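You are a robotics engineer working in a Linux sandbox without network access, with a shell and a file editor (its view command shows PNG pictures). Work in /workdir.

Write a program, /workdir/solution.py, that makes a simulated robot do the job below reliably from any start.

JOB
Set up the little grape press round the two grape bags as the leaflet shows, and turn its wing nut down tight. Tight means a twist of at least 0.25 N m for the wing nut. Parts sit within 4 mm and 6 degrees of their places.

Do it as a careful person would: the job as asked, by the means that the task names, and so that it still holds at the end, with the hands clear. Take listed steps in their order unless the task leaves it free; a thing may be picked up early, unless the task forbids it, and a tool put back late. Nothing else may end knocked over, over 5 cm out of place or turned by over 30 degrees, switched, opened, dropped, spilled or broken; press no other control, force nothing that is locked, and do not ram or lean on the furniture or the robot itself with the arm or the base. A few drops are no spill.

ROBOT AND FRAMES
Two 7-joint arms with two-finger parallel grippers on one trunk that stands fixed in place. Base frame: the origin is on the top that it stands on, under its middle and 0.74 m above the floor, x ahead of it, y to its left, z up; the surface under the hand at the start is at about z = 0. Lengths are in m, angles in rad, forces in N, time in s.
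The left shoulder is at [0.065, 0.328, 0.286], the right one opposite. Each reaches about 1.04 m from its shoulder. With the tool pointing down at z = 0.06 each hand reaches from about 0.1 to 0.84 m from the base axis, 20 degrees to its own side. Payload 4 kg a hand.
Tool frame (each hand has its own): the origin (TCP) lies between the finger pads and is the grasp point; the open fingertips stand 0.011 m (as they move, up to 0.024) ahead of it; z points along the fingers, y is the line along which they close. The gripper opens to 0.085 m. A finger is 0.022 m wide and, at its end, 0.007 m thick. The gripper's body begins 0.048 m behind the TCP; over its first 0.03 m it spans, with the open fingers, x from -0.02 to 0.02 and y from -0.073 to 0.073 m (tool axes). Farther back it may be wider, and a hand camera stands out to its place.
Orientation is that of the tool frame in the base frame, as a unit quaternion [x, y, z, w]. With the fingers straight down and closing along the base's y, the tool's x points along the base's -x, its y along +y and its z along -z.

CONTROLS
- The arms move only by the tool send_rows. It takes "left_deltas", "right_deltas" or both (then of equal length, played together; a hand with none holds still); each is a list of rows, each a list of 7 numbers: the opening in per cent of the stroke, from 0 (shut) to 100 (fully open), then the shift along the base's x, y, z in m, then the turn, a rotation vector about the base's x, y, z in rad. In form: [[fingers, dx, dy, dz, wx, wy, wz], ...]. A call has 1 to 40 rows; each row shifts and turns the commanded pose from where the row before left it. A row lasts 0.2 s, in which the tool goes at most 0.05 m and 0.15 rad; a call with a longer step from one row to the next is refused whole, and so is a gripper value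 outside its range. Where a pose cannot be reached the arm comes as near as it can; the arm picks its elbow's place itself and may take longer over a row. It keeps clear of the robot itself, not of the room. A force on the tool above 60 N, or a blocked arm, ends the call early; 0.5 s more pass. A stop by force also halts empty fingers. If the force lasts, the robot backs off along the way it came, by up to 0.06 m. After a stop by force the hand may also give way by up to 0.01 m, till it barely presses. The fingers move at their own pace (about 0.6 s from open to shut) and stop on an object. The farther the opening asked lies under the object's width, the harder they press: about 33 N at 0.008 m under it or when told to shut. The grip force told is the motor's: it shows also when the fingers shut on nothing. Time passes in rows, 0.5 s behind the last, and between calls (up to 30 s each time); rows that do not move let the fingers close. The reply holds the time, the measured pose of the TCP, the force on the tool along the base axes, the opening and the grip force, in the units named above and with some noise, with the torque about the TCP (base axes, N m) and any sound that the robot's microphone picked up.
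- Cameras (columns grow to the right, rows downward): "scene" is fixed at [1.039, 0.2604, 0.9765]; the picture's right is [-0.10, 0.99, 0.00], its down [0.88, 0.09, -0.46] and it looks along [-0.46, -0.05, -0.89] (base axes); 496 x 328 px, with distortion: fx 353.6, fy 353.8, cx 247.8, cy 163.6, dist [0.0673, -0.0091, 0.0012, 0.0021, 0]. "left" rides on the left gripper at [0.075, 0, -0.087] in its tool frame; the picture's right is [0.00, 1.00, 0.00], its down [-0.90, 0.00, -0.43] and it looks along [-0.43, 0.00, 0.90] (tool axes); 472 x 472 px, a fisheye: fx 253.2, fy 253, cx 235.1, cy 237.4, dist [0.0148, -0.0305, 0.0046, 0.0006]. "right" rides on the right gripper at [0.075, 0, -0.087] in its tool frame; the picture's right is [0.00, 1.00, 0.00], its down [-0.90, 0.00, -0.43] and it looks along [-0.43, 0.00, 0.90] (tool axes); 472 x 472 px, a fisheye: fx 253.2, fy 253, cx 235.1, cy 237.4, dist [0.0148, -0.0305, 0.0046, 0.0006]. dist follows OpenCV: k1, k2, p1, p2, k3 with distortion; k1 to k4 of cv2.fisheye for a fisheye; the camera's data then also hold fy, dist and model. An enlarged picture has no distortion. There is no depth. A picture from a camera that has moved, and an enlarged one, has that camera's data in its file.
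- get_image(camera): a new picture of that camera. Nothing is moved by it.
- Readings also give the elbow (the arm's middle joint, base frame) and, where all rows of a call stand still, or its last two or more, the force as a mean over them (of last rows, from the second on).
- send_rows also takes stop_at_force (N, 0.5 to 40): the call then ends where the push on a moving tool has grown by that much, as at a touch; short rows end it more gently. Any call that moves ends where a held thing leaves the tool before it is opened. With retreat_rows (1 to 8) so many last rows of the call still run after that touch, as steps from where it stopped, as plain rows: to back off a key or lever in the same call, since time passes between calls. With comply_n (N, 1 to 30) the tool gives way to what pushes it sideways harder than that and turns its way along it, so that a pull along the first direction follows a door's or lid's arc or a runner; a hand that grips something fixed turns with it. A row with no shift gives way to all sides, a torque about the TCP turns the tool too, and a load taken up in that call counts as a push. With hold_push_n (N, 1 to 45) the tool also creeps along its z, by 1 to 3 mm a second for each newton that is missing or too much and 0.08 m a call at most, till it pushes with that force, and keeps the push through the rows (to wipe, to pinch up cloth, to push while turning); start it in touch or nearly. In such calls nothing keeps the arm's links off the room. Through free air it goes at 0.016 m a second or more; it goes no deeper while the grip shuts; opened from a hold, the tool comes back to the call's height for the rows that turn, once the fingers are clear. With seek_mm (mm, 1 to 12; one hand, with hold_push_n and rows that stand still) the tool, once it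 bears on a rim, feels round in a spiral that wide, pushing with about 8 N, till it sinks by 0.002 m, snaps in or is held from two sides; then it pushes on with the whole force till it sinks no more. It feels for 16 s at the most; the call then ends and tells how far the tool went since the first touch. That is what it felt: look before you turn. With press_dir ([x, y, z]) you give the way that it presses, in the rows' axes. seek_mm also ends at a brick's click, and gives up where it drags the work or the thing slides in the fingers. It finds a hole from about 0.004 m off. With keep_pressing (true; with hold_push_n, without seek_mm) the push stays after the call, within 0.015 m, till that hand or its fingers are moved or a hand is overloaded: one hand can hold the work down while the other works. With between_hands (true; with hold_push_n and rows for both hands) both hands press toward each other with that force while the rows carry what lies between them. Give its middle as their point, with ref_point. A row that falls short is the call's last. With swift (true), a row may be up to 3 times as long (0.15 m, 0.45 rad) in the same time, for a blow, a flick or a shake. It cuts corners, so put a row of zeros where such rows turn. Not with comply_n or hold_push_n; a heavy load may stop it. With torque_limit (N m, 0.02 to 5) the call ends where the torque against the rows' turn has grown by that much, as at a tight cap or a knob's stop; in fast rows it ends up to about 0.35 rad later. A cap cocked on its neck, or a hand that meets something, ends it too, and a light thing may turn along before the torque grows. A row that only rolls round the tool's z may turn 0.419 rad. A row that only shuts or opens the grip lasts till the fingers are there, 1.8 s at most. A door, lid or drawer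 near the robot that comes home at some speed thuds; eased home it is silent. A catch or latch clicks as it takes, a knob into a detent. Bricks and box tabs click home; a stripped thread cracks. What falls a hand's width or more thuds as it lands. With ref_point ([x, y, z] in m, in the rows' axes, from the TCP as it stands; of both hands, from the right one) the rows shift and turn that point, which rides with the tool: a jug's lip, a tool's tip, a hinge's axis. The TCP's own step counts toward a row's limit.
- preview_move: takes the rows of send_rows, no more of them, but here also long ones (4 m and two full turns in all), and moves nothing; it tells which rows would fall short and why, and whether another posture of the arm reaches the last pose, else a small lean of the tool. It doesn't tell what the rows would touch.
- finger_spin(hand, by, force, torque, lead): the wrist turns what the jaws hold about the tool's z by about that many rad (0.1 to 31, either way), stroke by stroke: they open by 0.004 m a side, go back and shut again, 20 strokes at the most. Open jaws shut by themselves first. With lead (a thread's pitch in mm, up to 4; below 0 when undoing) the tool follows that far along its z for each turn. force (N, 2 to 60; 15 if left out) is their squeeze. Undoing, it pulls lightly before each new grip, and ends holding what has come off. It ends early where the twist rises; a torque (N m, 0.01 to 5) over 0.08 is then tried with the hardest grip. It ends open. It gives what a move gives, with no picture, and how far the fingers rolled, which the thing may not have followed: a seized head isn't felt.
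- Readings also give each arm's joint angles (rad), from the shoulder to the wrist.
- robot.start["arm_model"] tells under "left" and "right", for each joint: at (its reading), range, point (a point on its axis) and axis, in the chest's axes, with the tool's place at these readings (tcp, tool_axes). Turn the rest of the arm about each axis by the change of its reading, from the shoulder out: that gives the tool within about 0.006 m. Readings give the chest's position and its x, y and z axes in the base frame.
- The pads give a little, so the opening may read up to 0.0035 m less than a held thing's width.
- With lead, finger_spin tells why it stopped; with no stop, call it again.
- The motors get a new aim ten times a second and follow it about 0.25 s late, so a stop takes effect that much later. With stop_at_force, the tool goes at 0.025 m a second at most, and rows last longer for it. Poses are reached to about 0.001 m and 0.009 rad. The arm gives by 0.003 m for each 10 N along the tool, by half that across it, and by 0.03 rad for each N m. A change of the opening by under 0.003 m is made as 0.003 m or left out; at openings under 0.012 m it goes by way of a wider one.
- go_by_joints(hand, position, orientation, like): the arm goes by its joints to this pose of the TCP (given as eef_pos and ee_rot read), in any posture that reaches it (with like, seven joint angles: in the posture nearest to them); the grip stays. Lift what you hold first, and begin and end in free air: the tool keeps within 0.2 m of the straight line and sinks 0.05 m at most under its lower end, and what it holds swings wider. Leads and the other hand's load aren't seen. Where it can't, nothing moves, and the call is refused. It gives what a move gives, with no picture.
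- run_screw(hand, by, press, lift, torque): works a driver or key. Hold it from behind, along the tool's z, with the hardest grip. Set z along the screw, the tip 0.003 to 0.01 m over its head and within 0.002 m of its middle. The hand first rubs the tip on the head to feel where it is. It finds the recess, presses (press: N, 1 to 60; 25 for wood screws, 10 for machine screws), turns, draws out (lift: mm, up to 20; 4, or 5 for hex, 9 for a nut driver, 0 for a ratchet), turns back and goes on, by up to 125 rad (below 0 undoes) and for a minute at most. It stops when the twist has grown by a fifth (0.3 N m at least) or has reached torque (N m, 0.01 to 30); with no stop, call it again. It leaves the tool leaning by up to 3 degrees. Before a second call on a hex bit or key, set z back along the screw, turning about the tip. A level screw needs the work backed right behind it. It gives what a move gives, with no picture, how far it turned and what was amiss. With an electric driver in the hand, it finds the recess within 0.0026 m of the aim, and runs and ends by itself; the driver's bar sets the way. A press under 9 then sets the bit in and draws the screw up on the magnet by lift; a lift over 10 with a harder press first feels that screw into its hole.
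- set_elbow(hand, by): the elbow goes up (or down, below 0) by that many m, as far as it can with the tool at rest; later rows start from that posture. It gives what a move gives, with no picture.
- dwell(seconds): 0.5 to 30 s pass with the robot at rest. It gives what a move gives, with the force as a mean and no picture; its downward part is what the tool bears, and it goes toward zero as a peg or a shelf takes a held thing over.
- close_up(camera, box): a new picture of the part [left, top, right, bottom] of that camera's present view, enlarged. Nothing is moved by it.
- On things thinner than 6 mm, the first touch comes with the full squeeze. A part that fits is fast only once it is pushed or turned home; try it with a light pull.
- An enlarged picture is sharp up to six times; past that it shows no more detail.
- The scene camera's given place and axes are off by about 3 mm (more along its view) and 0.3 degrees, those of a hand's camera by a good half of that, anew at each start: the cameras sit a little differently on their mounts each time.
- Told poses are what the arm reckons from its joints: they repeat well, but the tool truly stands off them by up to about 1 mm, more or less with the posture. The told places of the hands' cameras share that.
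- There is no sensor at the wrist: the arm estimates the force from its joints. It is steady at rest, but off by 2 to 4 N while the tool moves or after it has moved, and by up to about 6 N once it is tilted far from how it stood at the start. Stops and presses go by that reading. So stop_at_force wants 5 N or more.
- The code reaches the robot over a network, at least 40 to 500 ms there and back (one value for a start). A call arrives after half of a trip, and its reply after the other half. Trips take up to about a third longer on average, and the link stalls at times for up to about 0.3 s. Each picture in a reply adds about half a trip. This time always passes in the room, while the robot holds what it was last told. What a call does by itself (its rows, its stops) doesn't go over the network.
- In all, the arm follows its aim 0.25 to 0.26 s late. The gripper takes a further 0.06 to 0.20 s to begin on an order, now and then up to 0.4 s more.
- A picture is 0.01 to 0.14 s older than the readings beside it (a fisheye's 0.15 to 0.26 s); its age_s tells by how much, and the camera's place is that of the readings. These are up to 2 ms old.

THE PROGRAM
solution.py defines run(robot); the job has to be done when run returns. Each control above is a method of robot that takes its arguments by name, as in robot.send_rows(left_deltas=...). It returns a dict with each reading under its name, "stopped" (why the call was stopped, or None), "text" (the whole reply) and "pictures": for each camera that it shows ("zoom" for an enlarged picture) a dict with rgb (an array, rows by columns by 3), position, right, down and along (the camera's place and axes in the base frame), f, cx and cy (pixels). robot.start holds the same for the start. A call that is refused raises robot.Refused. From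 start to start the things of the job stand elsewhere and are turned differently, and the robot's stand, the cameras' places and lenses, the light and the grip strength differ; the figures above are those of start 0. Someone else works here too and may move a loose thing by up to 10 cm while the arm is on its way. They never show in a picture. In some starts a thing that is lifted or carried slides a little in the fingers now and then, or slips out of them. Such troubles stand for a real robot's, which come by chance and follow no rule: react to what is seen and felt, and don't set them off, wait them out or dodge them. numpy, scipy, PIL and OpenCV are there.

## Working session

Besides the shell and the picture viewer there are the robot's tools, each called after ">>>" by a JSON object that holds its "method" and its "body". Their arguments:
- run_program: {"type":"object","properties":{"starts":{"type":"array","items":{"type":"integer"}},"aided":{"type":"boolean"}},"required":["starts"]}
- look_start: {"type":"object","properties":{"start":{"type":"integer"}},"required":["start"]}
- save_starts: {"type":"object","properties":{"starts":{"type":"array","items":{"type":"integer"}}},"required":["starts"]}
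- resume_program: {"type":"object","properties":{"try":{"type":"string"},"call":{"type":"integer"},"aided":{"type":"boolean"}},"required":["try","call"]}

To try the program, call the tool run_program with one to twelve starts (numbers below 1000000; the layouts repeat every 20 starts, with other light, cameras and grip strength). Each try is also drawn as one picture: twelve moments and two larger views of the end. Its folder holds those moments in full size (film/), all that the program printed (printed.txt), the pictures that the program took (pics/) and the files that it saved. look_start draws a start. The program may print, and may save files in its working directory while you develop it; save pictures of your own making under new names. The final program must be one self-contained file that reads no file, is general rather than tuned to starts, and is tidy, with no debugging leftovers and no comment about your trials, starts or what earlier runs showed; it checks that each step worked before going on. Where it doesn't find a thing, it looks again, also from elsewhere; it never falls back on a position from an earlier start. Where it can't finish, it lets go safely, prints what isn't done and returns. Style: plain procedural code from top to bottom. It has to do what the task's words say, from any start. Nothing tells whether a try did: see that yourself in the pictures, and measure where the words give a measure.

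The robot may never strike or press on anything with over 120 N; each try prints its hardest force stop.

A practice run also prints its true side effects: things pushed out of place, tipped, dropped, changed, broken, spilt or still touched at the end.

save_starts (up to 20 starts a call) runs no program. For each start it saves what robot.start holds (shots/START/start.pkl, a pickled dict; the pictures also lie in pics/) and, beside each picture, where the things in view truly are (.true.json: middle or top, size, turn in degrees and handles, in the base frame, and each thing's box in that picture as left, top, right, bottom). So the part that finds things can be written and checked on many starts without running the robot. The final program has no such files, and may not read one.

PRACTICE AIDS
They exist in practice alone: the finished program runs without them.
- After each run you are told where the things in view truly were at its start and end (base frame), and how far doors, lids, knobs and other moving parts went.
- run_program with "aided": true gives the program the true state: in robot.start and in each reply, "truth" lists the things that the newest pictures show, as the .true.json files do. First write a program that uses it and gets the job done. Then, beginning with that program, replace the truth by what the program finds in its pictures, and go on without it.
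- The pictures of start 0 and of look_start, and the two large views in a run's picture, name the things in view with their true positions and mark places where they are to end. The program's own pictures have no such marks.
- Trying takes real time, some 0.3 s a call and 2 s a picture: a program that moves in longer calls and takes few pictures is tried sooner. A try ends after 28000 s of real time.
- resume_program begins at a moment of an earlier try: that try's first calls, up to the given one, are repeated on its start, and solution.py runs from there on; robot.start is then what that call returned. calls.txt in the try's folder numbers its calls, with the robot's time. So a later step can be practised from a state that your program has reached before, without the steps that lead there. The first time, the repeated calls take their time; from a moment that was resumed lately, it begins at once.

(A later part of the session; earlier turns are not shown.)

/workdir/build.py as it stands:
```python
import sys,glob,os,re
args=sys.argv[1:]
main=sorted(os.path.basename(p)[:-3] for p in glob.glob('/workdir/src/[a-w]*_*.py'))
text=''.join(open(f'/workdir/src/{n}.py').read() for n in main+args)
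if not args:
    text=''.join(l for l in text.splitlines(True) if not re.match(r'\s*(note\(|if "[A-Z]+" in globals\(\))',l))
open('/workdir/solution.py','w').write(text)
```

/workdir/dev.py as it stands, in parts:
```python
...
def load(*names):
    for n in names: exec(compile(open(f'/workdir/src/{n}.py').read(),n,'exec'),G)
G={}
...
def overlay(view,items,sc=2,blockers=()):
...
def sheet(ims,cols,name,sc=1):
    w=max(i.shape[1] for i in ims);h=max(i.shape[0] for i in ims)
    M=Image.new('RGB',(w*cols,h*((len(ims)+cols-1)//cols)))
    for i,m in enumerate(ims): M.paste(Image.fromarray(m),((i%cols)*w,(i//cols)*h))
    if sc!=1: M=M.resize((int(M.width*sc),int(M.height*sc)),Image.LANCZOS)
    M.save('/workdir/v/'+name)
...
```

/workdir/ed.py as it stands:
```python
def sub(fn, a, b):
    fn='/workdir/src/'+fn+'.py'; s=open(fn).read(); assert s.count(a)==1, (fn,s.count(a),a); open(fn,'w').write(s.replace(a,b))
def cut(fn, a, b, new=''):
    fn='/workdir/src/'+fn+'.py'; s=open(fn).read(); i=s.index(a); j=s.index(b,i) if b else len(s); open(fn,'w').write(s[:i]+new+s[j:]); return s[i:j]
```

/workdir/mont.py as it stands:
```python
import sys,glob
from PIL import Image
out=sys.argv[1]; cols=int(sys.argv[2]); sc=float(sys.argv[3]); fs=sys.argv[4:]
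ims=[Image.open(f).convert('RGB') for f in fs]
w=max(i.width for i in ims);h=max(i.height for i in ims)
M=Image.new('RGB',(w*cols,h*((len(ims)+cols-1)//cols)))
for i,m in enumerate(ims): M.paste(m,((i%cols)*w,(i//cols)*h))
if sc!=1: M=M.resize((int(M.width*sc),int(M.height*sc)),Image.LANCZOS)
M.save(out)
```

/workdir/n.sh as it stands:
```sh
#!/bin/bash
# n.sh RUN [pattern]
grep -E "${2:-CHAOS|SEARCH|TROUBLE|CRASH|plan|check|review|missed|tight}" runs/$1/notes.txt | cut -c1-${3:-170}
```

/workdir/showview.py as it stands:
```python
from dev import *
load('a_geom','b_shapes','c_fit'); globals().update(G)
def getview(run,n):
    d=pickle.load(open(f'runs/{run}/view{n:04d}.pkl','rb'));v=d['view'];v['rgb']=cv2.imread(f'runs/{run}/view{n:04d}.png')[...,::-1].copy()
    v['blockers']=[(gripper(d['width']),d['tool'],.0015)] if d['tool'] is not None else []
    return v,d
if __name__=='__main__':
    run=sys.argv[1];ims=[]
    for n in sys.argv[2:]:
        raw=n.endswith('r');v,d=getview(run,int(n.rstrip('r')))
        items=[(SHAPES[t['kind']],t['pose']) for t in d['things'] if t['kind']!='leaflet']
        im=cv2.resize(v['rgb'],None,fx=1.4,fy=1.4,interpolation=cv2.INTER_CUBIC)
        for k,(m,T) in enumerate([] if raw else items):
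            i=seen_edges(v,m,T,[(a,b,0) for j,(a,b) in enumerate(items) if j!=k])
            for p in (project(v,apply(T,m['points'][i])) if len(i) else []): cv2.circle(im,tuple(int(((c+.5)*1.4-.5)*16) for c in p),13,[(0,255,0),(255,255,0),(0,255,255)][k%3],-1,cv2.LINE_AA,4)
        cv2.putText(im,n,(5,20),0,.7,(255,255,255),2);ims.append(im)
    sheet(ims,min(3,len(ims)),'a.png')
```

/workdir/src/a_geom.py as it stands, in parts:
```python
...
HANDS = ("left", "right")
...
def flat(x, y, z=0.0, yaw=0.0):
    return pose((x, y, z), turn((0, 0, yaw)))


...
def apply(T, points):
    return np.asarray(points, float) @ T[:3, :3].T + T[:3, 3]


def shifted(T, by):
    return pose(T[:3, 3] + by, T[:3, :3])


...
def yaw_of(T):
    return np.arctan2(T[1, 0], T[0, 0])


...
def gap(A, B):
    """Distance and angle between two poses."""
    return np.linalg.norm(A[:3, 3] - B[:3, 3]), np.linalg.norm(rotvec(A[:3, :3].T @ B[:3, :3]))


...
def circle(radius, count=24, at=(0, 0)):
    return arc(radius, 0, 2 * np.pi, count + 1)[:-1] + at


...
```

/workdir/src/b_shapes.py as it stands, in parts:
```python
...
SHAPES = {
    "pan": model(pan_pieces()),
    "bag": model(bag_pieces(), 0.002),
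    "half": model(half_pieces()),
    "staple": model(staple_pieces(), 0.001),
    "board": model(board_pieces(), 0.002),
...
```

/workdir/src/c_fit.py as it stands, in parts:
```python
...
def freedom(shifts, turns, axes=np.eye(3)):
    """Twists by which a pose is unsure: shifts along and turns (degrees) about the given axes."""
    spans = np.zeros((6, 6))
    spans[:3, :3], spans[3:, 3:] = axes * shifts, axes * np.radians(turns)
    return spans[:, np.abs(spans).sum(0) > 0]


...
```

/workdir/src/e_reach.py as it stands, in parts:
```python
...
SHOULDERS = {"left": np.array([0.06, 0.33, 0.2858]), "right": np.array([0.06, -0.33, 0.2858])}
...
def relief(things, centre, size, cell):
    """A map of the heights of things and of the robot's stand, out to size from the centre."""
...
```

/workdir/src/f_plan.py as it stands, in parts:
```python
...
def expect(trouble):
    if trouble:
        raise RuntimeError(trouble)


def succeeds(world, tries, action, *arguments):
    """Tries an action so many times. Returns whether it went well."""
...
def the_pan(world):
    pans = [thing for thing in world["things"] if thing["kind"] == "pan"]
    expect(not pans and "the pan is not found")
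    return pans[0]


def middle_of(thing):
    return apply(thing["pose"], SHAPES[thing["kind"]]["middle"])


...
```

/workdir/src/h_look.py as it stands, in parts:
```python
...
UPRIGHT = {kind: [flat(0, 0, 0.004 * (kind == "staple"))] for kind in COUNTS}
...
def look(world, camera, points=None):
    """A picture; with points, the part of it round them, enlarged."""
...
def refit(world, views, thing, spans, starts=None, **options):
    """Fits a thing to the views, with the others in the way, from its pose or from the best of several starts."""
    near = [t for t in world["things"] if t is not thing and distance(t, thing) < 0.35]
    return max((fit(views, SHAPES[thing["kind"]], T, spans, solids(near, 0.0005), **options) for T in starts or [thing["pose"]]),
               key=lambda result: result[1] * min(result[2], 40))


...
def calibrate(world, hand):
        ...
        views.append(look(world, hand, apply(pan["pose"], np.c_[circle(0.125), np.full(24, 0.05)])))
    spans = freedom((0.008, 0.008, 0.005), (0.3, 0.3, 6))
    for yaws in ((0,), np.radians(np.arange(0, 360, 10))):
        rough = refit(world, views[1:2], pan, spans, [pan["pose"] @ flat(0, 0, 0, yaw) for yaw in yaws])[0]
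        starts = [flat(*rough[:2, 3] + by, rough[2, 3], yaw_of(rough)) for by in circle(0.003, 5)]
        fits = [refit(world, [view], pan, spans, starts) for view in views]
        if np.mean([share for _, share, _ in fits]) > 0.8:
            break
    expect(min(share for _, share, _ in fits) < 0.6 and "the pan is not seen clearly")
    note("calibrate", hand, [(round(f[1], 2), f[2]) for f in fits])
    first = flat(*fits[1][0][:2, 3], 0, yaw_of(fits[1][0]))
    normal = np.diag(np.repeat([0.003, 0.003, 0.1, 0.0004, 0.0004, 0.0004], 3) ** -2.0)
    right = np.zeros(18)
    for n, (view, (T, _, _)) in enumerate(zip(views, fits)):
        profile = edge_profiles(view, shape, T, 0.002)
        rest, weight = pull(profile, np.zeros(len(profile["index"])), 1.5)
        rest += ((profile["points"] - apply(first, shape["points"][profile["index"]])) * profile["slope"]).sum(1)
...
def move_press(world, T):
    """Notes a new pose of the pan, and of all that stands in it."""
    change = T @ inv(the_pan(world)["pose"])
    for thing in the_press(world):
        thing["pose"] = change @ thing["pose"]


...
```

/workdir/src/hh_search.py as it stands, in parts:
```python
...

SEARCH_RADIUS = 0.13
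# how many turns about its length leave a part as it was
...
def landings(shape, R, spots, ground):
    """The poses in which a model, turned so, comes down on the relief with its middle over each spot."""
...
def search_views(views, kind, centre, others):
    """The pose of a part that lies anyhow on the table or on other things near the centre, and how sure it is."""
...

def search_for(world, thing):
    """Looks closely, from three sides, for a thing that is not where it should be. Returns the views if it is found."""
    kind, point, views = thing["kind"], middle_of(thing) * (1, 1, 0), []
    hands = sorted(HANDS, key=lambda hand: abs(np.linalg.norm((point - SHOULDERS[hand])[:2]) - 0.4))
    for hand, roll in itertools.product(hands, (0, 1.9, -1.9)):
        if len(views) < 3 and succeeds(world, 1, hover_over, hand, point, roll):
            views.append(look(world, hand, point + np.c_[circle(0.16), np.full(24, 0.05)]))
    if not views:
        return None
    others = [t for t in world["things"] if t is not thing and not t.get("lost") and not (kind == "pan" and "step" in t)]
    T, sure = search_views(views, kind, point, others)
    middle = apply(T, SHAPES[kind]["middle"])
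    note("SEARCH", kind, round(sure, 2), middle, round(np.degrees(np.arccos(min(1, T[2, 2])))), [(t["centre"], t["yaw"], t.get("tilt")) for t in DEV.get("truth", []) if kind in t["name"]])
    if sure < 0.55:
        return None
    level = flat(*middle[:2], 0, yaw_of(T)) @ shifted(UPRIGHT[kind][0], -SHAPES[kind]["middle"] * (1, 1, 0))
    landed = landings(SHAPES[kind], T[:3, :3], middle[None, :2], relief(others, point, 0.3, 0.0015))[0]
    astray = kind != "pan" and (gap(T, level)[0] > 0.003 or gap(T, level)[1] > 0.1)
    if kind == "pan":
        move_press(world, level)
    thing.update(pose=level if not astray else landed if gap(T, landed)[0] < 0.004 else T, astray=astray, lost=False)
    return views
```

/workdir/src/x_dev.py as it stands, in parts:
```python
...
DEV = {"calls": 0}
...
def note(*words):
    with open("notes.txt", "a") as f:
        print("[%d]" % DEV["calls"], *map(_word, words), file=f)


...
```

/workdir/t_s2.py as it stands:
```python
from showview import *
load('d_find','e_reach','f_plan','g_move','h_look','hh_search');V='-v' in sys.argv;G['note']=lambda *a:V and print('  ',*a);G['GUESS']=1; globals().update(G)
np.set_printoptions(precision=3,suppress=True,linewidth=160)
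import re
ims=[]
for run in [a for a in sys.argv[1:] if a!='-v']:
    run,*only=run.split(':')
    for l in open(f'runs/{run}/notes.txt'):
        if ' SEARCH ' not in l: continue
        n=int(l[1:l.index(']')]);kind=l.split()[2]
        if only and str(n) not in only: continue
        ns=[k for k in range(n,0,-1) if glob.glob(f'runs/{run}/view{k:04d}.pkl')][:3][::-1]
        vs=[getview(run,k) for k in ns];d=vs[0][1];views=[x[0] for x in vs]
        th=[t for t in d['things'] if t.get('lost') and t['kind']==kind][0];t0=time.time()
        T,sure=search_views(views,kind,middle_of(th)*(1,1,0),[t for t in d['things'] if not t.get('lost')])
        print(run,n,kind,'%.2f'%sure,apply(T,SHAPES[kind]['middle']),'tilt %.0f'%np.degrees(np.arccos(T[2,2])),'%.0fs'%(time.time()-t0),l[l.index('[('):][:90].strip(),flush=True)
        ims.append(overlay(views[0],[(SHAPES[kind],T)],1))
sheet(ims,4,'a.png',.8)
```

View /workdir/v/c.png

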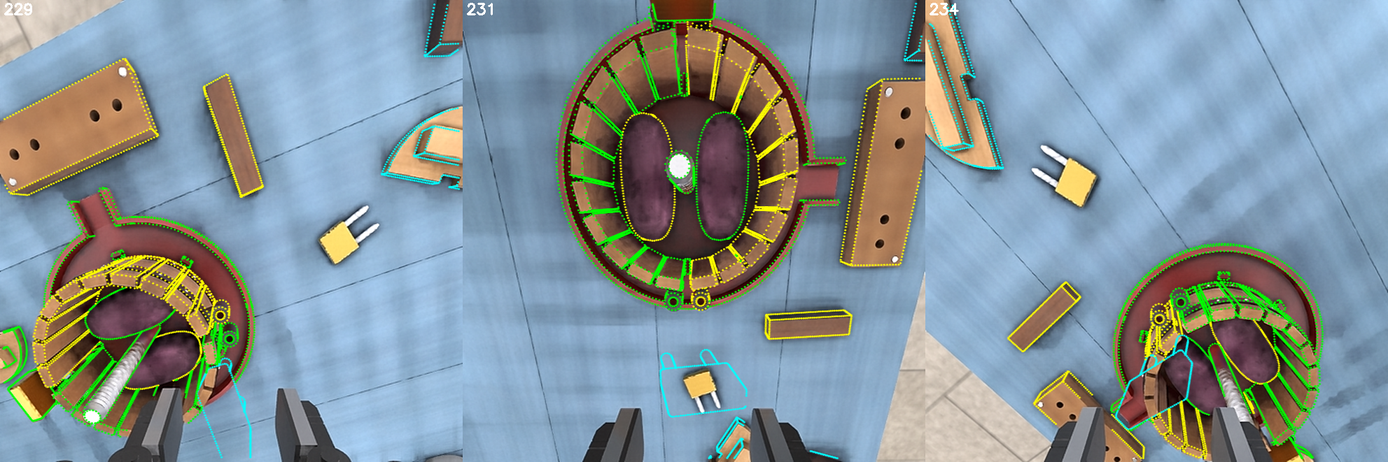

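```bash
cd /workdir && python - <<'EOF'
from ed import *
sub('hh_search','SEARCH_RADIUS = 0.13','SEARCH_RADIUS = 0.15')
cut('hh_search','def search_for(',None,'''def views_round(world, point):
    """Up to three enlarged views of what lies round a point, from different sides."""
    views = []
    hands = sorted(HANDS, key=lambda hand: abs(np.linalg.norm((point - SHOULDERS[hand])[:2]) - 0.4))
    for hand, roll in itertools.product(hands, (0, 1.9, -1.9)):
        if len(views) < 3 and succeeds(world, 1, hover_over, hand, point, roll):
            views.append(look(world, hand, point + np.c_[circle(0.16), np.full(24, 0.05)]))
    return views


def search_for(world, thing):
    """Looks closely for a thing that is not where it should be. Returns the views if it is found."""
    kind, middle = thing["kind"], middle_of(thing)
    others = [t for t in world["things"] if t is not thing and not t.get("lost") and not (kind == "pan" and "step" in t)]
    for _ in range(2):
        point = middle * (1, 1, 0)
        views = views_round(world, point)
        T, sure = search_views(views, kind, point, others) if views else (thing["pose"], 0)
        middle = apply(T, SHAPES[kind]["middle"])
        note("SEARCH", kind, round(sure, 2), middle, round(np.degrees(np.arccos(min(1, T[2, 2])))), [(t["centre"], t["yaw"], t.get("tilt")) for t in DEV.get("truth", []) if kind in t["name"]])
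        if not 0.5 < sure < 0.8 or np.linalg.norm((middle - point)[:2]) < 0.08:
            break
    if sure < 0.58:
        return None
    level = flat(*middle[:2], 0, yaw_of(T)) @ shifted(UPRIGHT[kind][0], -SHAPES[kind]["middle"] * (1, 1, 0))
    landed = landings(SHAPES[kind], T[:3, :3], middle[None, :2], relief(others, point, 0.3, 0.0015))[0]
    T = landed if gap(T, landed)[0] < 0.006 else T
    astray = kind != "pan" and (gap(T, level)[0] > 0.003 or gap(T, level)[1] > 0.1)
    if kind == "pan":
        move_press(world, level)
    thing.update(pose=T if astray else level, astray=astray, lost=False)
    return views
''')
EOF
python t_s2.py 022_start13:234; python build.py x_dev && python -c "import solution"; cp -r src bak/src_d
```

```text
022_start13 234 staple 0.87 [0.406 0.071 0.008] tilt 88 7s [([0.405, 0.071, 0.005], -55.0, 90), ([0.391, 0.385, 0.128], -90.0, 0)]
```

>>> {"method": "run_program", "body": {"starts": [43,49,54,57,58,59,41,46], "aided": true}}

```text
start 43: the program ran to its end; ended at 1092 s after 426 calls; force stops 0; side effects: none; picture: runs/023_start43/film.png
truly, at the start (base frame, m): press pan middle [0.377, 0.201, 0.105], turned -134.0 degrees; basket half middle [0.134, 0.116, 0.05], turned -128.0 degrees; staple middle [0.522, -0.016, 0.033], turned 135.0 degrees; grape bag middle [0.27, 0.045, 0.025], turned -85.0 degrees; press board middle [0.312, -0.145, 0.015], turned 128.0 degrees; press block middle [0.358, -0.048, 0.011], turned 165.0 degrees; press block middle [0.219, -0.3, 0.011], turned -103.0 degrees; basket half middle [0.49, 0.38, 0.05], turned 138.0 degrees; staple middle [0.581, 0.044, 0.033], turned 135.0 degrees; grape bag middle [0.614, 0.247, 0.025], turned -154.0 degrees; press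 board middle [0.7, 0.349, 0.015], turned 116.0 degrees; press block middle [0.622, 0.466, 0.011], turned -129.0 degrees; press block middle [0.83, 0.415, 0.011], turned -38.0 degrees; thrust plate middle [0.142, -0.206, 0.013], turned 1.0 degrees; wing nut middle [0.689, 0.595, 0.017], turned -58.0 degrees; leaflet middle [0.353, 0.575, 0.133], turned 48.0 degrees
truly, at the end (base frame, m): press pan middle [0.377, 0.201, 0.105], turned -134.0 degrees; basket half middle [0.358, 0.219, 0.09], turned 47.0 degrees; staple middle [0.328, 0.13, 0.128], turned -135.0 degrees; press board middle [0.363, 0.215, 0.105], turned 46.0 degrees; press block middle [0.366, 0.171, 0.131], turned -43.0 degrees; press block middle [0.365, 0.213, 0.153], turned 46.0 degrees; basket half middle [0.414, 0.165, 0.09], turned -134.0 degrees; staple middle [0.444, 0.254, 0.128], turned -135.0 degrees; press board middle [0.409, 0.171, 0.105], turned -134.0 degrees; press block middle [0.406, 0.213, 0.131], turned 137.0 degrees; press block middle [0.406, 0.172, 0.153], turned 47.0 degrees; thrust plate middle [0.386, 0.192, 0.177], turned -132.0 degrees; wing nut middle [0.386, 0.192, 0.207], turned -28.0 degrees; leaflet middle [0.353, 0.575, 0.133], turned 48.0 degrees
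The press is set up and its wing nut is tight.

start 49: the program ran to its end; ended at 1218 s after 459 calls; force stops 0; side effects: none; picture: runs/023_start49/film.png
truly, at the start (base frame, m): press pan middle [0.426, 0.14, 0.105], turned 45.0 degrees; basket half middle [0.15, 0.076, 0.05], turned 101.0 degrees; staple middle [0.522, -0.016, 0.033], turned 135.0 degrees; grape bag middle [0.32, -0.021, 0.025], turned 169.0 degrees; press board middle [0.238, -0.161, 0.015], turned 36.0 degrees; press block middle [0.439, -0.09, 0.011], turned -46.0 degrees; press block middle [0.358, -0.166, 0.011], turned 52.0 degrees; basket half middle [0.514, 0.436, 0.05], turned -135.0 degrees; staple middle [0.581, 0.044, 0.033], turned 135.0 degrees; grape bag middle [0.585, 0.271, 0.025], turned -149.0 degrees; press board middle [0.783, 0.271, 0.015], turned 45.0 degrees; press block middle [0.468, 0.301, 0.011], turned -44.0 degrees; press block middle [0.698, 0.394, 0.011], turned -125.0 degrees; thrust plate middle [0.08, -0.111, 0.013], turned 106.0 degrees; wing nut middle [0.659, 0.569, 0.017], turned 151.0 degrees; leaflet middle [0.384, 0.588, 0.133], turned 52.0 degrees
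truly, at the end (base frame, m): press pan middle [0.426, 0.14, 0.105], turned 45.0 degrees; basket half middle [0.389, 0.176, 0.09], turned 45.0 degrees; staple middle [0.357, 0.088, 0.128], turned 48.0 degrees; press board middle [0.395, 0.171, 0.105], turned 44.0 degrees; press block middle [0.436, 0.128, 0.153], turned -139.0 degrees; press block middle [0.439, 0.167, 0.131], turned 134.0 degrees; basket half middle [0.444, 0.122, 0.09], turned -135.0 degrees; staple middle [0.477, 0.209, 0.128], turned 47.0 degrees; press board middle [0.439, 0.127, 0.105], turned -136.0 degrees; press block middle [0.399, 0.17, 0.153], turned -138.0 degrees; press block middle [0.398, 0.128, 0.131], turned 133.0 degrees; thrust plate middle [0.418, 0.149, 0.177], turned -133.0 degrees; wing nut middle [0.417, 0.148, 0.207], turned -19.0 degrees; leaflet middle [0.384, 0.588, 0.133], turned 52.0 degrees
Trouble: stopped in row 6 (left hand): the held thing left the tool; the commanded pose is now the measured one
The press is set up and its wing nut is tight.

start 54: the program ran to its end; ended at 1325 s after 540 calls; force stops 0; side effects: none; picture: runs/023_start54/film.png
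truly, at the start (base frame, m): press pan middle [0.381, 0.177, 0.105], turned 36.0 degrees; basket half middle [0.19, 0.088, 0.05], turned -49.0 degrees; staple middle [0.522, -0.016, 0.033], turned 135.0 degrees; grape bag middle [0.365, -0.05, 0.025], turned 127.0 degrees; press board middle [0.196, -0.293, 0.015], turned 166.0 degrees; press block middle [0.165, -0.127, 0.011], turned 174.0 degrees; press block middle [0.344, -0.202, 0.011], turned -157.0 degrees; basket half middle [0.541, 0.377, 0.05], turned 46.0 degrees; staple middle [0.581, 0.044, 0.033], turned 135.0 degrees; grape bag middle [0.613, 0.257, 0.025], turned 86.0 degrees; press board middle [0.73, 0.358, 0.015], turned -147.0 degrees; press block middle [0.72, 0.156, 0.011], turned -132.0 degrees; press block middle [0.789, 0.267, 0.011], turned -86.0 degrees; thrust plate middle [0.052, -0.168, 0.013], turned 114.0 degrees; wing nut middle [0.69, 0.499, 0.017], turned 46.0 degrees; leaflet middle [0.403, 0.581, 0.133], turned 43.0 degrees
truly, at the end (base frame, m): press pan middle [0.381, 0.177, 0.105], turned 36.0 degrees; basket half middle [0.396, 0.156, 0.09], turned -144.0 degrees; staple middle [0.442, 0.237, 0.128], turned -144.0 degrees; press board middle [0.355, 0.213, 0.105], turned 35.0 degrees; press block middle [0.357, 0.211, 0.153], turned 35.0 degrees; press block middle [0.399, 0.205, 0.131], turned 126.0 degrees; basket half middle [0.35, 0.22, 0.09], turned 36.0 degrees; staple middle [0.304, 0.138, 0.128], turned 35.0 degrees; press board middle [0.393, 0.163, 0.105], turned -144.0 degrees; press block middle [0.35, 0.171, 0.131], turned -54.0 degrees; press block middle [0.391, 0.166, 0.152], turned -144.0 degrees; thrust plate middle [0.375, 0.187, 0.177], turned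 -172.0 degrees; wing nut middle [0.374, 0.187, 0.207], turned -22.0 degrees; leaflet middle [0.403, 0.581, 0.133], turned 43.0 degrees
Trouble: stopped in row 10 (left hand): the held thing left the tool; the commanded pose is now the measured one
Trouble: stopped in row 10 (left hand): the held thing left the tool; the commanded pose is now the measured one
The press is set up and its wing nut is tight.

start 57: the program ran to its end; ended at 1160 s after 455 calls; force stops 0; side effects: none; picture: runs/023_start57/film.png
truly, at the start (base frame, m): press pan middle [0.393, 0.305, 0.105], turned 88.0 degrees; basket half middle [0.228, 0.054, 0.05], turned -5.0 degrees; staple middle [0.58, 0.258, 0.033], turned -180.0 degrees; grape bag middle [0.412, 0.052, 0.025], turned -24.0 degrees; press board middle [0.462, -0.135, 0.015], turned 80.0 degrees; press block middle [0.571, 0.053, 0.011], turned 10.0 degrees; press block middle [0.579, -0.012, 0.011], turned -150.0 degrees; basket half middle [0.259, 0.569, 0.05], turned 84.0 degrees; staple middle [0.58, 0.342, 0.033], turned -180.0 degrees; grape bag middle [0.603, 0.619, 0.025], turned -81.0 degrees; press board middle [0.443, 0.686, 0.015], turned 161.0 degrees; press block middle [0.49, 0.542, 0.011], turned -146.0 degrees; press block middle [0.375, 0.59, 0.011], turned -160.0 degrees; thrust plate middle [0.236, -0.082, 0.013], turned 98.0 degrees; wing nut middle [0.271, 0.75, 0.017], turned 113.0 degrees; leaflet middle [0.071, 0.618, 0.133], turned 89.0 degrees
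truly, at the end (base frame, m): press pan middle [0.393, 0.305, 0.105], turned 88.0 degrees; basket half middle [0.342, 0.306, 0.09], turned 88.0 degrees; staple middle [0.379, 0.22, 0.128], turned -91.0 degrees; press board middle [0.413, 0.305, 0.105], turned -92.0 degrees; press block middle [0.383, 0.335, 0.131], turned -2.0 degrees; press block middle [0.38, 0.276, 0.131], turned 178.0 degrees; basket half middle [0.42, 0.304, 0.09], turned -91.0 degrees; staple middle [0.383, 0.389, 0.128], turned 88.0 degrees; press board middle [0.35, 0.306, 0.105], turned 88.0 degrees; press block middle [0.352, 0.308, 0.153], turned -91.0 degrees; press block middle [0.409, 0.305, 0.153], turned -92.0 degrees; thrust plate middle [0.382, 0.306, 0.177], turned -173.0 degrees; wing nut middle [0.381, 0.306, 0.207], turned 30.0 degrees; leaflet middle [0.071, 0.618, 0.133], turned 89.0 degrees; back board middle [0.3, -0.895, 0.07], turned 90.0 degrees
Trouble: stopped in row 6 (left hand): the held thing left the tool; the commanded pose is now the measured one
Trouble: stopped in row 6 (right hand): the held thing left the tool; the commanded pose is now the measured one
The press is set up and its wing nut is tight.

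start 58: the program ran to its end; ended at 240 s after 87 calls; force stops 0; side effects: none; picture: runs/023_start58/film.png
truly, at the start (base frame, m): press pan middle [0.391, 0.104, 0.105], turned 45.0 degrees; basket half middle [0.148, 0.182, 0.05], turned 6.0 degrees; staple middle [0.486, -0.051, 0.033], turned 135.0 degrees; grape bag middle [0.228, 0.003, 0.025], turned -88.0 degrees; press board middle [0.254, -0.194, 0.015], turned -125.0 degrees; press block middle [0.388, -0.153, 0.011], turned 119.0 degrees; press block middle [0.207, -0.343, 0.011], turned -169.0 degrees; basket half middle [0.473, 0.371, 0.05], turned 52.0 degrees; staple middle [0.546, 0.008, 0.033], turned 135.0 degrees; grape bag middle [0.538, 0.231, 0.025], turned -91.0 degrees; press board middle [0.778, 0.353, 0.015], turned 48.0 degrees; press block middle [0.671, 0.238, 0.011], turned 29.0 degrees; press block middle [0.742, 0.165, 0.011], turned -156.0 degrees; thrust plate middle [0.017, -0.146, 0.013], turned -46.0 degrees; wing nut middle [0.66, 0.492, 0.017], turned 0.0 degrees; leaflet middle [0.379, 0.567, 0.133], turned 32.0 degrees
truly, at the end (base frame, m): press pan middle [0.391, 0.104, 0.105], turned 45.0 degrees; basket half middle [0.148, 0.182, 0.05], turned 6.0 degrees; staple middle [0.486, -0.051, 0.033], turned 135.0 degrees; grape bag middle [0.228, 0.003, 0.025], turned -88.0 degrees; press board middle [0.254, -0.194, 0.015], turned -125.0 degrees; press block middle [0.388, -0.153, 0.011], turned 119.0 degrees; press block middle [0.207, -0.343, 0.011], turned -169.0 degrees; basket half middle [0.473, 0.371, 0.05], turned 52.0 degrees; staple middle [0.546, 0.008, 0.033], turned 135.0 degrees; grape bag middle [0.538, 0.231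, 0.025], turned -91.0 degrees; press board middle [0.778, 0.353, 0.015], turned 48.0 degrees; press block middle [0.671, 0.238, 0.011], turned 29.0 degrees; press block middle [0.742, 0.165, 0.011], turned -156.0 degrees; thrust plate middle [0.017, -0.146, 0.013], turned -46.0 degrees; wing nut middle [0.66, 0.492, 0.017], turned 0.0 degrees; leaflet middle [0.379, 0.567, 0.133], turned 32.0 degrees
Trouble: the pan is not seen clearly
Trouble: the pan is not seen clearly
Trouble: the pan is not seen clearly
Not done: bag (2), half (2), staple (2), board (2), block (2), block (2), plate (1), nut (1).

start 59: the program ran to its end; ended at 1192 s after 431 calls; force stops 0; side effects: none; picture: runs/023_start59/film.png
truly, at the start (base frame, m): press pan middle [0.442, 0.151, 0.105], turned 45.0 degrees; basket half middle [0.138, 0.092, 0.05], turned -111.0 degrees; staple middle [0.522, -0.016, 0.033], turned 135.0 degrees; grape bag middle [0.374, -0.087, 0.025], turned -141.0 degrees; press board middle [0.208, -0.216, 0.015], turned 157.0 degrees; press block middle [0.358, -0.201, 0.011], turned -118.0 degrees; press block middle [0.328, 0.007, 0.011], turned 89.0 degrees; basket half middle [0.539, 0.37, 0.05], turned 48.0 degrees; staple middle [0.581, 0.044, 0.033], turned 135.0 degrees; grape bag middle [0.323, 0.298, 0.025], turned -177.0 degrees; press board middle [0.839, 0.391, 0.015], turned -15.0 degrees; press block middle [0.61, 0.293, 0.011], turned -22.0 degrees; press block middle [0.713, 0.348, 0.011], turned 99.0 degrees; thrust plate middle [0.073, -0.086, 0.013], turned 34.0 degrees; wing nut middle [0.718, 0.592, 0.017], turned 151.0 degrees; leaflet middle [0.379, 0.589, 0.133], turned 43.0 degrees
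truly, at the end (base frame, m): press pan middle [0.442, 0.151, 0.105], turned 45.0 degrees; basket half middle [0.462, 0.133, 0.09], turned -134.0 degrees; staple middle [0.374, 0.1, 0.128], turned 48.0 degrees; press board middle [0.456, 0.137, 0.105], turned -135.0 degrees; press block middle [0.452, 0.139, 0.153], turned 44.0 degrees; press block middle [0.413, 0.14, 0.131], turned -44.0 degrees; basket half middle [0.405, 0.187, 0.09], turned 45.0 degrees; staple middle [0.493, 0.221, 0.128], turned -133.0 degrees; press board middle [0.411, 0.182, 0.105], turned 46.0 degrees; press block middle [0.454, 0.18, 0.131], turned -45.0 degrees; press block middle [0.413, 0.179, 0.153], turned 45.0 degrees; thrust plate middle [0.433, 0.159, 0.177], turned 77.0 degrees; wing nut middle [0.433, 0.159, 0.207], turned -9.0 degrees; leaflet middle [0.379, 0.589, 0.133], turned 43.0 degrees
The press is set up and its wing nut is tight.

start 41: the program ran to its end; ended at 1110 s after 458 calls; force stops 0; side effects: none; picture: runs/023_start41/film.png
truly, at the start (base frame, m): press pan middle [0.423, 0.113, 0.105], turned 57.0 degrees; basket half middle [0.203, 0.019, 0.05], turned 135.0 degrees; staple middle [0.522, -0.086, 0.033], turned 135.0 degrees; grape bag middle [0.285, -0.16, 0.025], turned -20.0 degrees; press board middle [0.19, -0.254, 0.015], turned -3.0 degrees; press block middle [0.363, -0.208, 0.011], turned 30.0 degrees; press block middle [0.298, -0.319, 0.011], turned 11.0 degrees; basket half middle [0.633, 0.495, 0.05], turned -127.0 degrees; staple middle [0.581, -0.027, 0.033], turned 135.0 degrees; grape bag middle [0.536, 0.329, 0.025], turned 130.0 degrees; press board middle [0.716, 0.223, 0.015], turned 36.0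 degrees; press block middle [0.63, 0.162, 0.011], turned 120.0 degrees; press block middle [0.774, 0.174, 0.011], turned 41.0 degrees; thrust plate middle [0.097, -0.115, 0.013], turned -155.0 degrees; wing nut middle [0.654, 0.35, 0.017], turned -92.0 degrees; leaflet middle [0.373, 0.495, 0.133], turned 43.0 degrees
truly, at the end (base frame, m): press pan middle [0.423, 0.113, 0.105], turned 57.0 degrees; basket half middle [0.38, 0.14, 0.09], turned 58.0 degrees; staple middle [0.458, 0.191, 0.128], turned 58.0 degrees; press board middle [0.439, 0.102, 0.105], turned -122.0 degrees; press block middle [0.397, 0.095, 0.131], turned 148.0 degrees; press block middle [0.387, 0.133, 0.153], turned 58.0 degrees; basket half middle [0.445, 0.099, 0.09], turned -122.0 degrees; staple middle [0.368, 0.048, 0.128], turned 58.0 degrees; press board middle [0.385, 0.137, 0.105], turned 58.0 degrees; press block middle [0.426, 0.144, 0.131], turned 148.0 degrees; press block middle [0.436, 0.105, 0.153], turned 60.0 degrees; thrust plate middle [0.412, 0.119, 0.177], turned -96.0 degrees; wing nut middle [0.413, 0.12, 0.207], turned -163.0 degrees; leaflet middle [0.373, 0.495, 0.133], turned 43.0 degrees
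The press is set up and its wing nut is tight.

start 46: the program ran to its end; ended at 1136 s after 485 calls; force stops 0; side effects: none; picture: runs/023_start46/film.png
truly, at the start (base frame, m): press pan middle [0.363, 0.289, 0.105], turned 178.0 degrees; basket half middle [0.266, 0.048, 0.05], turned -83.0 degrees; staple middle [0.58, 0.258, 0.033], turned 180.0 degrees; grape bag middle [0.419, 0.087, 0.025], turned -122.0 degrees; press board middle [0.461, -0.05, 0.015], turned 97.0 degrees; press block middle [0.533, 0.174, 0.011], turned -50.0 degrees; press block middle [0.574, -0.002, 0.011], turned -125.0 degrees; basket half middle [0.318, 0.658, 0.05], turned -90.0 degrees; staple middle [0.58, 0.342, 0.033], turned 180.0 degrees; grape bag middle [0.418, 0.519, 0.025], turned -123.0 degrees; press board middle [0.489, 0.655, 0.015], turned -91.0 degrees; press block middle [0.582, 0.481, 0.011], turned 52.0 degrees; press block middle [0.618, 0.633, 0.011], turned -96.0 degrees; thrust plate middle [0.198, -0.138, 0.013], turned -83.0 degrees; wing nut middle [0.393, 0.817, 0.017], turned 128.0 degrees; leaflet middle [0.073, 0.629, 0.133], turned 92.0 degrees
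truly, at the end (base frame, m): press pan middle [0.363, 0.289, 0.105], turned 178.0 degrees; basket half middle [0.365, 0.315, 0.09], turned -2.0 degrees; staple middle [0.449, 0.274, 0.128], turned 177.0 degrees; press board middle [0.362, 0.246, 0.105], turned 179.0 degrees; press block middle [0.363, 0.249, 0.153], turned -1.0 degrees; press block middle [0.334, 0.277, 0.131], turned -91.0 degrees; basket half middle [0.362, 0.238, 0.09], turned 179.0 degrees; staple middle [0.279, 0.279, 0.128], turned 176.0 degrees; press board middle [0.366, 0.309, 0.105], turned -1.0 degrees; press block middle [0.392, 0.276, 0.131], turned -90.0 degrees; press block middle [0.363, 0.306, 0.153], turned -1.0 degrees; thrust plate middle [0.362, 0.278, 0.177], turned -111.0 degrees; wing nut middle [0.363, 0.277, 0.207], turned 137.0 degrees; leaflet middle [0.073, 0.629, 0.133], turned 92.0 degrees; back board middle [0.3, -0.895, 0.07], turned 90.0 degrees
Trouble: stopped in row 17 (left hand): the held thing left the tool; the commanded pose is now the measured one
The press is set up and its wing nut is tight.
```

```bash
cd /workdir; for s in 49 54 57 46; do ./n.sh 023_start$s "SEARCH|review|missed" 130; done; cat t_err.py | head -30; python t_err.py runs/023_start* 2>&1 | cut -c1-250; head -40 runs/023_start58/notes.txt | grep -v joints | cut -c1-200; ls runs/023_start58/view00[0-3]*.png | xargs -n1 basename | tr '\n' ' '
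```

```text
[288] SEARCH plate 0.75 [0.079, -0.11, 0.016] 1 [([0.081, -0.11, 0.013], 105.0, 0)]
[99] SEARCH half 0.81 [0.249, 0.052, 0.05] 0 [([0.25, 0.052, 0.05], -67.0, 0), ([0.541, 0.377, 0.05], 46.0, 0)]
[99] review bag 0.99 0.99 360 1.992
[99] review bag 0.94 0.93 355 1.579
[238] SEARCH block 0.86 [0.647, 0.181, 0.012] 1 [([0.165, -0.127, 0.011], 174.0, 0), ([0.344, -0.202, 0.011], -157.0, 0), ([0.647,
[171] SEARCH board 0.89 [0.441, 0.681, 0.016] 1 [([0.462, -0.135, 0.015], 80.0, 0), ([0.441, 0.681, 0.015], 158.0, 0)]
[228] SEARCH block 0.87 [0.577, -0.01, 0.013] 1 [([0.571, 0.053, 0.011], 10.0, 0), ([0.578, -0.011, 0.011], -150.0, 0), ([0.49, 0.
[293] SEARCH plate 0.63 [0.248, -0.065, 0.015] 0 [([0.248, -0.065, 0.013], -49.0, 0)]
"""true placing errors (pan frame) from the last truth that shows each part, aided runs only"""
from dev import *
load('a_geom','b_shapes','c_fit','d_find','e_reach','f_plan'); globals().update(G)
np.set_printoptions(precision=1,suppress=True,linewidth=200)
def errors(run):
    last={};pan=None
    for f in sorted(glob.glob(f'runs/{run}/view*.pkl')):
        d=pickle.load(open(f,'rb'))
        for k,T,t in truth_poses(d['truth'] or []):
            if k=='pan': pan=T
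        if pan is None: continue
        for k,T,t in truth_poses(d['truth'] or []):
            if k in('pan','leaflet'): continue
            m=apply(inv(pan)@T,SHAPES[k]['middle'])
            for step,(kind,places) in enumerate(STEPS):
                for n,P in enumerate(places):
                    if kind=='nut': P=flat(0,0,NUT_SEAT)
                    e=m-apply(P,SHAPES[k]['middle'])
                    if kind==k and np.linalg.norm(e)<.012:
                        a=np.degrees(wrap(yaw_of(inv(pan@P)@T),np.pi)) if k not in('plate','nut') else 0
                        last[step,n]=(e*1000,a,t.get('tilt',0))
    return last
if __name__=='__main__':
    for run in sys.argv[1:]:
        L=errors(run.replace('runs/',''))
        print(run,' '.join('%s(%.1f,%.1f,%.0f|%.0f%s)'%(STEPS[s][0][:3],*e,a,'t%d'%t if t>1 else '') for (s,n),(e,a,t) in sorted(L.items())))
runs/023_start41 bag(-0.3,0.1,0|0) bag(0.6,-0.1,0|1) hal(-0.8,-1.2,0|1) hal(0.2,0.6,0|1) sta(-0.7,0.5,0|1) sta(0.7,-1.9,0|2) boa(-0.0,-1.0,0|0) boa(-0.5,0.5,0|1) blo(-0.3,0.1,0|1) blo(1.1,-0.9,0|-0) blo(-1.5,-0.8,0|0) blo(0.1,-0.3,0|1) pla(0.4,-0.4,0
runs/023_start43 bag(0.7,-0.2,-0|0) bag(-1.0,-0.3,-0|0) hal(0.2,-0.3,-0|0) hal(0.3,0.5,0|1) sta(-0.1,1.5,-0|-1) sta(0.5,-1.2,-0|-1) boa(-0.6,-1.2,-0|0) boa(-0.3,0.1,-0|1) blo(0.2,0.3,-0|1) blo(0.2,-0.1,-0|1) blo(0.7,-0.6,-0|1) blo(-0.3,-0.6,-0|1) pla
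runs/023_start46 bag(-0.5,-0.6,-0|-1) bag(0.6,0.4,-0|1) hal(-0.8,-0.9,-0|1) hal(-1.1,0.7,-0|0) sta(-1.6,1.3,-0|-2) sta(-1.3,-0.6,-0|-1) boa(-1.5,-2.1,-0|1) boa(-2.3,-0.2,-0|1) blo(-1.4,0.4,-0|0) blo(-0.4,-0.6,-0|1) blo(-2.4,-0.7,-0|1) blo(-0.4,-0.6,-
runs/023_start49 bag(-0.7,-0.9,0|0) bag(-0.0,-1.0,0|0) hal(-0.7,-0.3,0|0) hal(-0.0,1.3,0|0) sta(-0.3,0.1,0|2) sta(-0.4,-0.6,0|3) boa(-0.0,-1.2,0|0) boa(-0.0,1.5,0|-1) blo(-0.7,-1.3,0|0) blo(0.0,-2.0,0|-1) blo(0.7,-1.3,0|0) blo(-0.7,0.1,0|0) pla(-0.0,
runs/023_start54 bag(0.3,0.4,0|1) bag(1.3,0.4,0|0) hal(-0.4,0.3,0|0) hal(-0.2,0.9,0|0) sta(-1.4,0.7,0|0) sta(-0.0,1.1,0|-1) boa(0.1,-0.7,0|-1) boa(0.9,0.7,0|0) blo(1.2,0.0,0|-1) blo(0.4,0.8,0|0) blo(-0.8,-0.2,0|0) blo(1.0,0.8,0|1) pla(0.2,-0.4,0|0) n
runs/023_start57 bag(0.5,-0.6,0|0) bag(0.6,0.4,0|0) hal(-0.8,-0.9,0|1) hal(-0.1,-0.3,0|1) sta(-1.6,0.3,0|1) sta(-0.2,-1.6,0|1) boa(-0.5,-2.1,0|0) boa(0.7,-0.1,0|0) blo(0.6,-1.6,0|1) blo(-0.4,-0.6,0|1) blo(1.6,-0.5,0|1) blo(0.6,0.4,0|0) pla(0.6,-1.6,0
runs/023_start58 
runs/023_start59 bag(0.7,-0.9,0|1) bag(0.7,-0.3,0|0) hal(-0.7,-0.3,0|1) hal(1.4,-0.2,0|1) sta(0.4,0.8,0|2) sta(1.1,-0.6,0|3) boa(0.0,-1.2,0|1) boa(0.0,0.1,0|0) blo(-0.0,-0.6,0|0) blo(0.7,0.1,0|1) blo(-0.7,-1.3,0|2) blo(0.7,0.1,0|1) pla(0.0,0.1,0|0) n
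[27] TROUBLE the pan is not seen clearly [0.385, 0.115, 0.277]
[56] TROUBLE the pan is not seen clearly [0.386, 0.117, 0.276]
[84] TROUBLE the pan is not seen clearly [0.383, 0.116, 0.276]
view0006.png view0008.png view0010.png view0012.png view0014.png view0017.png view0019.png view0021.png view0023.png view0025.png view0027.png view0033.png view0035.png view0037.png view0039.png 
```

```bash
cd /workdir && python showview.py 023_start58 10 23 25; python mont.py v/c.png 1 0.7 v/a.png
```

```text
(no output)
```

View /workdir/v/c.png

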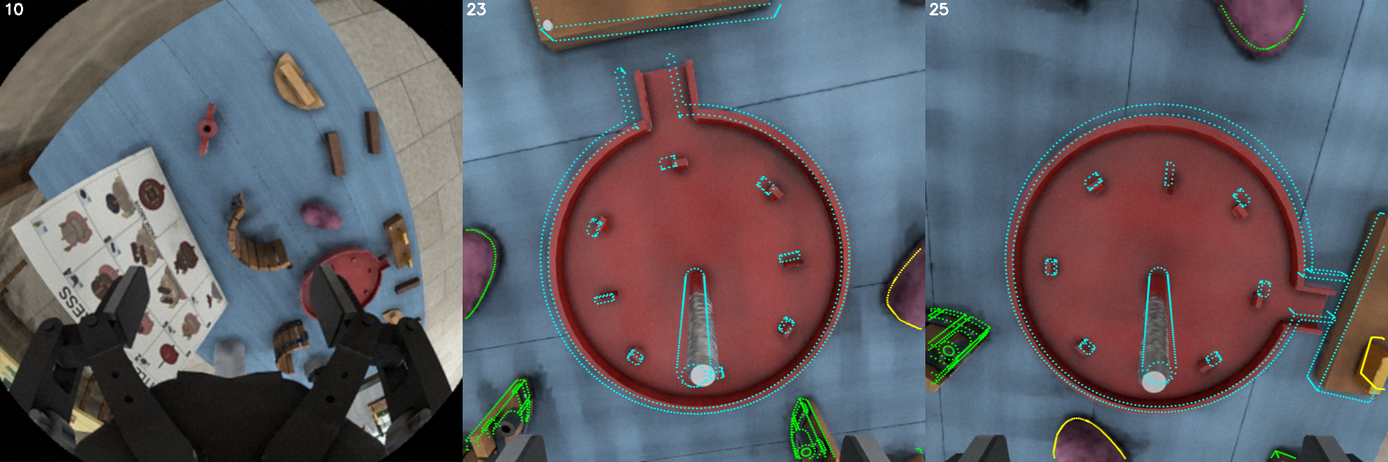

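```bash
cd /workdir && cat > t_cal.py <<'EOF'
from showview import *
load('d_find','e_reach','f_plan','g_move','h_look','hh_search');G['note']=lambda *a:print(*a); globals().update(G)
np.set_printoptions(precision=3,suppress=True,linewidth=160)
run=sys.argv[1];vs=[getview(run,int(n)) for n in sys.argv[2:5]];views=[v[0] for v in vs];world={'things':vs[0][1]['things']}
pan=the_pan(world);spans = freedom((0.008, 0.008, 0.005), (0.3, 0.3, 6))
for yaws in ((0,), np.radians(np.arange(0, 360, 10))):
    rough,s,c = refit(world, views[1:2], pan, spans, [pan["pose"] @ flat(0, 0, 0, yaw) for yaw in yaws])
    starts = [flat(*rough[:2, 3] + by, rough[2, 3], yaw_of(rough)) for by in circle(0.003, 5)]
    fits = [refit(world, [view], pan, spans, starts) for view in views]
    print(s,c,rough[:3,3],[(f[0][:3,3],round(np.degrees(yaw_of(f[0])),1),round(f[1],2),f[2]) for f in fits])
    if len(yaws)==1: sheet([overlay(v,[(SHAPES['pan'],f[0])],1.3) for v,f in zip(views,fits)],3,'a.png',.8)
EOF
python t_cal.py 023_start58 23 25 27; grep -h calibrate runs/023*/notes.txt runs/019*/notes.txt | sed 's/.*calibrate//;s/[()]//g' | awk '{printf "%s %s %s %s |",$1,$2,$4,$6}'
```

```text
0.5749674054758801 767 [0.382 0.116 0.001] [(array([0.384, 0.111, 0.001]), np.float64(43.3), np.float64(0.54), 719), (array([0.379, 0.111, 0.001]), np.float64(46.4), np.float64(0.58), 771), (array([0.384, 0.111, 0.001]), np.float64(46.5), np.float64(0.56), 783)]
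0.5786736020806242 769 [0.382 0.116 0.001] [(array([0.384, 0.111, 0.001]), np.float64(43.3), np.float64(0.54), 719), (array([0.382, 0.116, 0.001]), np.float64(43.8), np.float64(0.58), 767), (array([0.384, 0.111, 0.001]), np.float64(44.1), np.float64(0.54), 782)]
right [0.95, 0.93, 0.95, |left [0.94, 0.96, 0.95, |right [0.97, 0.93, 0.95, |left [0.93, 0.94, 0.94, |right [0.95, 0.95, 0.93, |left [0.93, 0.94, 0.95, |right [0.94, 0.94, 0.94, |left [0.92, 0.93, 0.93, |right [0.95, 0.93, 0.93, |left [0.94, 0.96, 0.96, |right [0.89, 0.95, 0.94, |left [0.93, 0.94, 0.94, |right [0.94, 0.94, 0.93, |left [0.91, 0.94, 0.93, |right [0.95, 0.92, 0.94, |left [0.93, 0.94, 0.94, |right [0.94, 0.95, 0.94, |left [0.95, 0.95, 0.96, |right [0.93, 0.93, 0.95, |left [0.86, 0.88, 0.86, |right [0.93, 0.91, 0.95, |left [0.94, 0.93, 0.91, |right [0.96, 0.94, 0.95, |left [0.93, 0.96, 0.94, |right [0.95, 0.95, 0.94, |left [0.94, 0.95, 0.95, |right [0.91, 0.95, 0.94, |left [0.94, 0.94, 0.93, |right [0.95, 0.96, 0.96, |left [0.95, 0.94, 0.95, |
```

View /workdir/v/a.png

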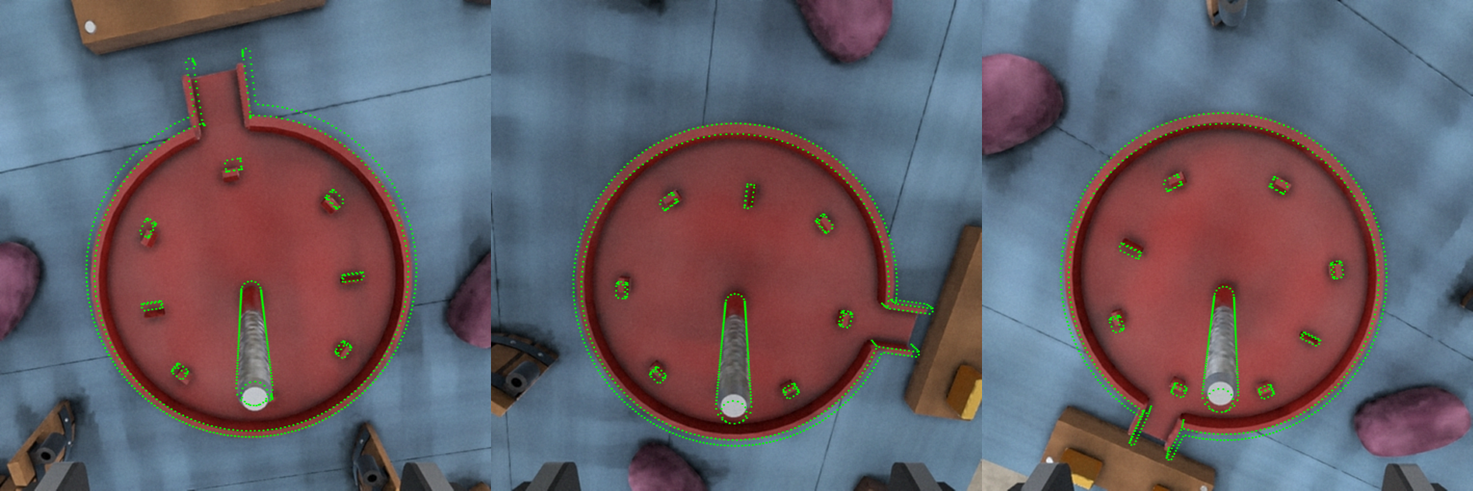

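```bash
cd /workdir && grep -h "  mount" runs/023*/notes.txt runs/019*/notes.txt runs/022*/notes.txt | python -c "
import sys,re,numpy as np
np.set_printoptions(precision=1,suppress=True,linewidth=200)
A=np.array([[float(x) for x in re.findall(r'-?\d+\.\d+',l)[:6]] for l in sys.stdin]);print(A.std(0),np.abs(A).max(0));print(np.sort(A[:,2]))"
python - <<'EOF'
from ed import *
cut('h_look','    spans = freedom((0.008, 0.008, 0.005), (0.3, 0.3, 6))','    expect(min(share for','''    spans = freedom((0.008, 0.008, 0.005), (0.3, 0.3, 6))
    for yaws in ((0,), np.radians(np.arange(0, 360, 10))):
        rough = refit(world, views[1:2], pan, spans, [pan["pose"] @ flat(0, 0, 0, yaw) for yaw in yaws])[0]
        starts = [flat(*rough[:2, 3] + by, z, yaw_of(rough)) for by in circle(0.003, 3) for z in np.linspace(-0.015, 0.015, 7)]
        fits = [refit(world, [view], pan, spans, starts) for view in views]
        if np.mean([share for _, share, _ in fits]) > 0.8:
            break
''')
s=open('t_cal.py').read().replace('''rough[2, 3], yaw_of(rough)) for by in circle(0.003, 5)]''','''z, yaw_of(rough)) for by in circle(0.003, 3) for z in np.linspace(-0.015, 0.015, 7)]''').replace("    if len(yaws)==1: ","    if 1: ")+"    break\n"
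open('t_cal.py','w').write(s)
EOF
time python t_cal.py 023_start58 23 25 27
```

```text
[1.1 1.2 1.8 0.1 0.1 0.1] [2.9 2.3 5.4 0.3 0.2 0.1]
[-5.4 -4.5 -4.1 -4.  -3.8 -3.8 -3.7 -3.6 -3.5 -3.  -3.  -2.7 -2.5 -2.5 -2.3 -2.3 -2.2 -2.2 -2.2 -2.2 -2.2 -1.9 -1.5 -1.1 -1.  -1.  -0.8 -0.7 -0.5 -0.2 -0.1 -0.1  0.   0.6  0.8  3.5]
0.5749674054758801 767 [0.382 0.116 0.001] [(array([ 0.381,  0.115, -0.006]), np.float64(44.9), np.float64(0.94), 729), (array([ 0.38 ,  0.112, -0.006]), np.float64(45.0), np.float64(0.93), 769), (array([ 0.383,  0.112, -0.006]), np.float64(44.8), np.float64(0.93), 782)]
real	0m3.689s
user	0m6.545s
sys	0m0.328s
```

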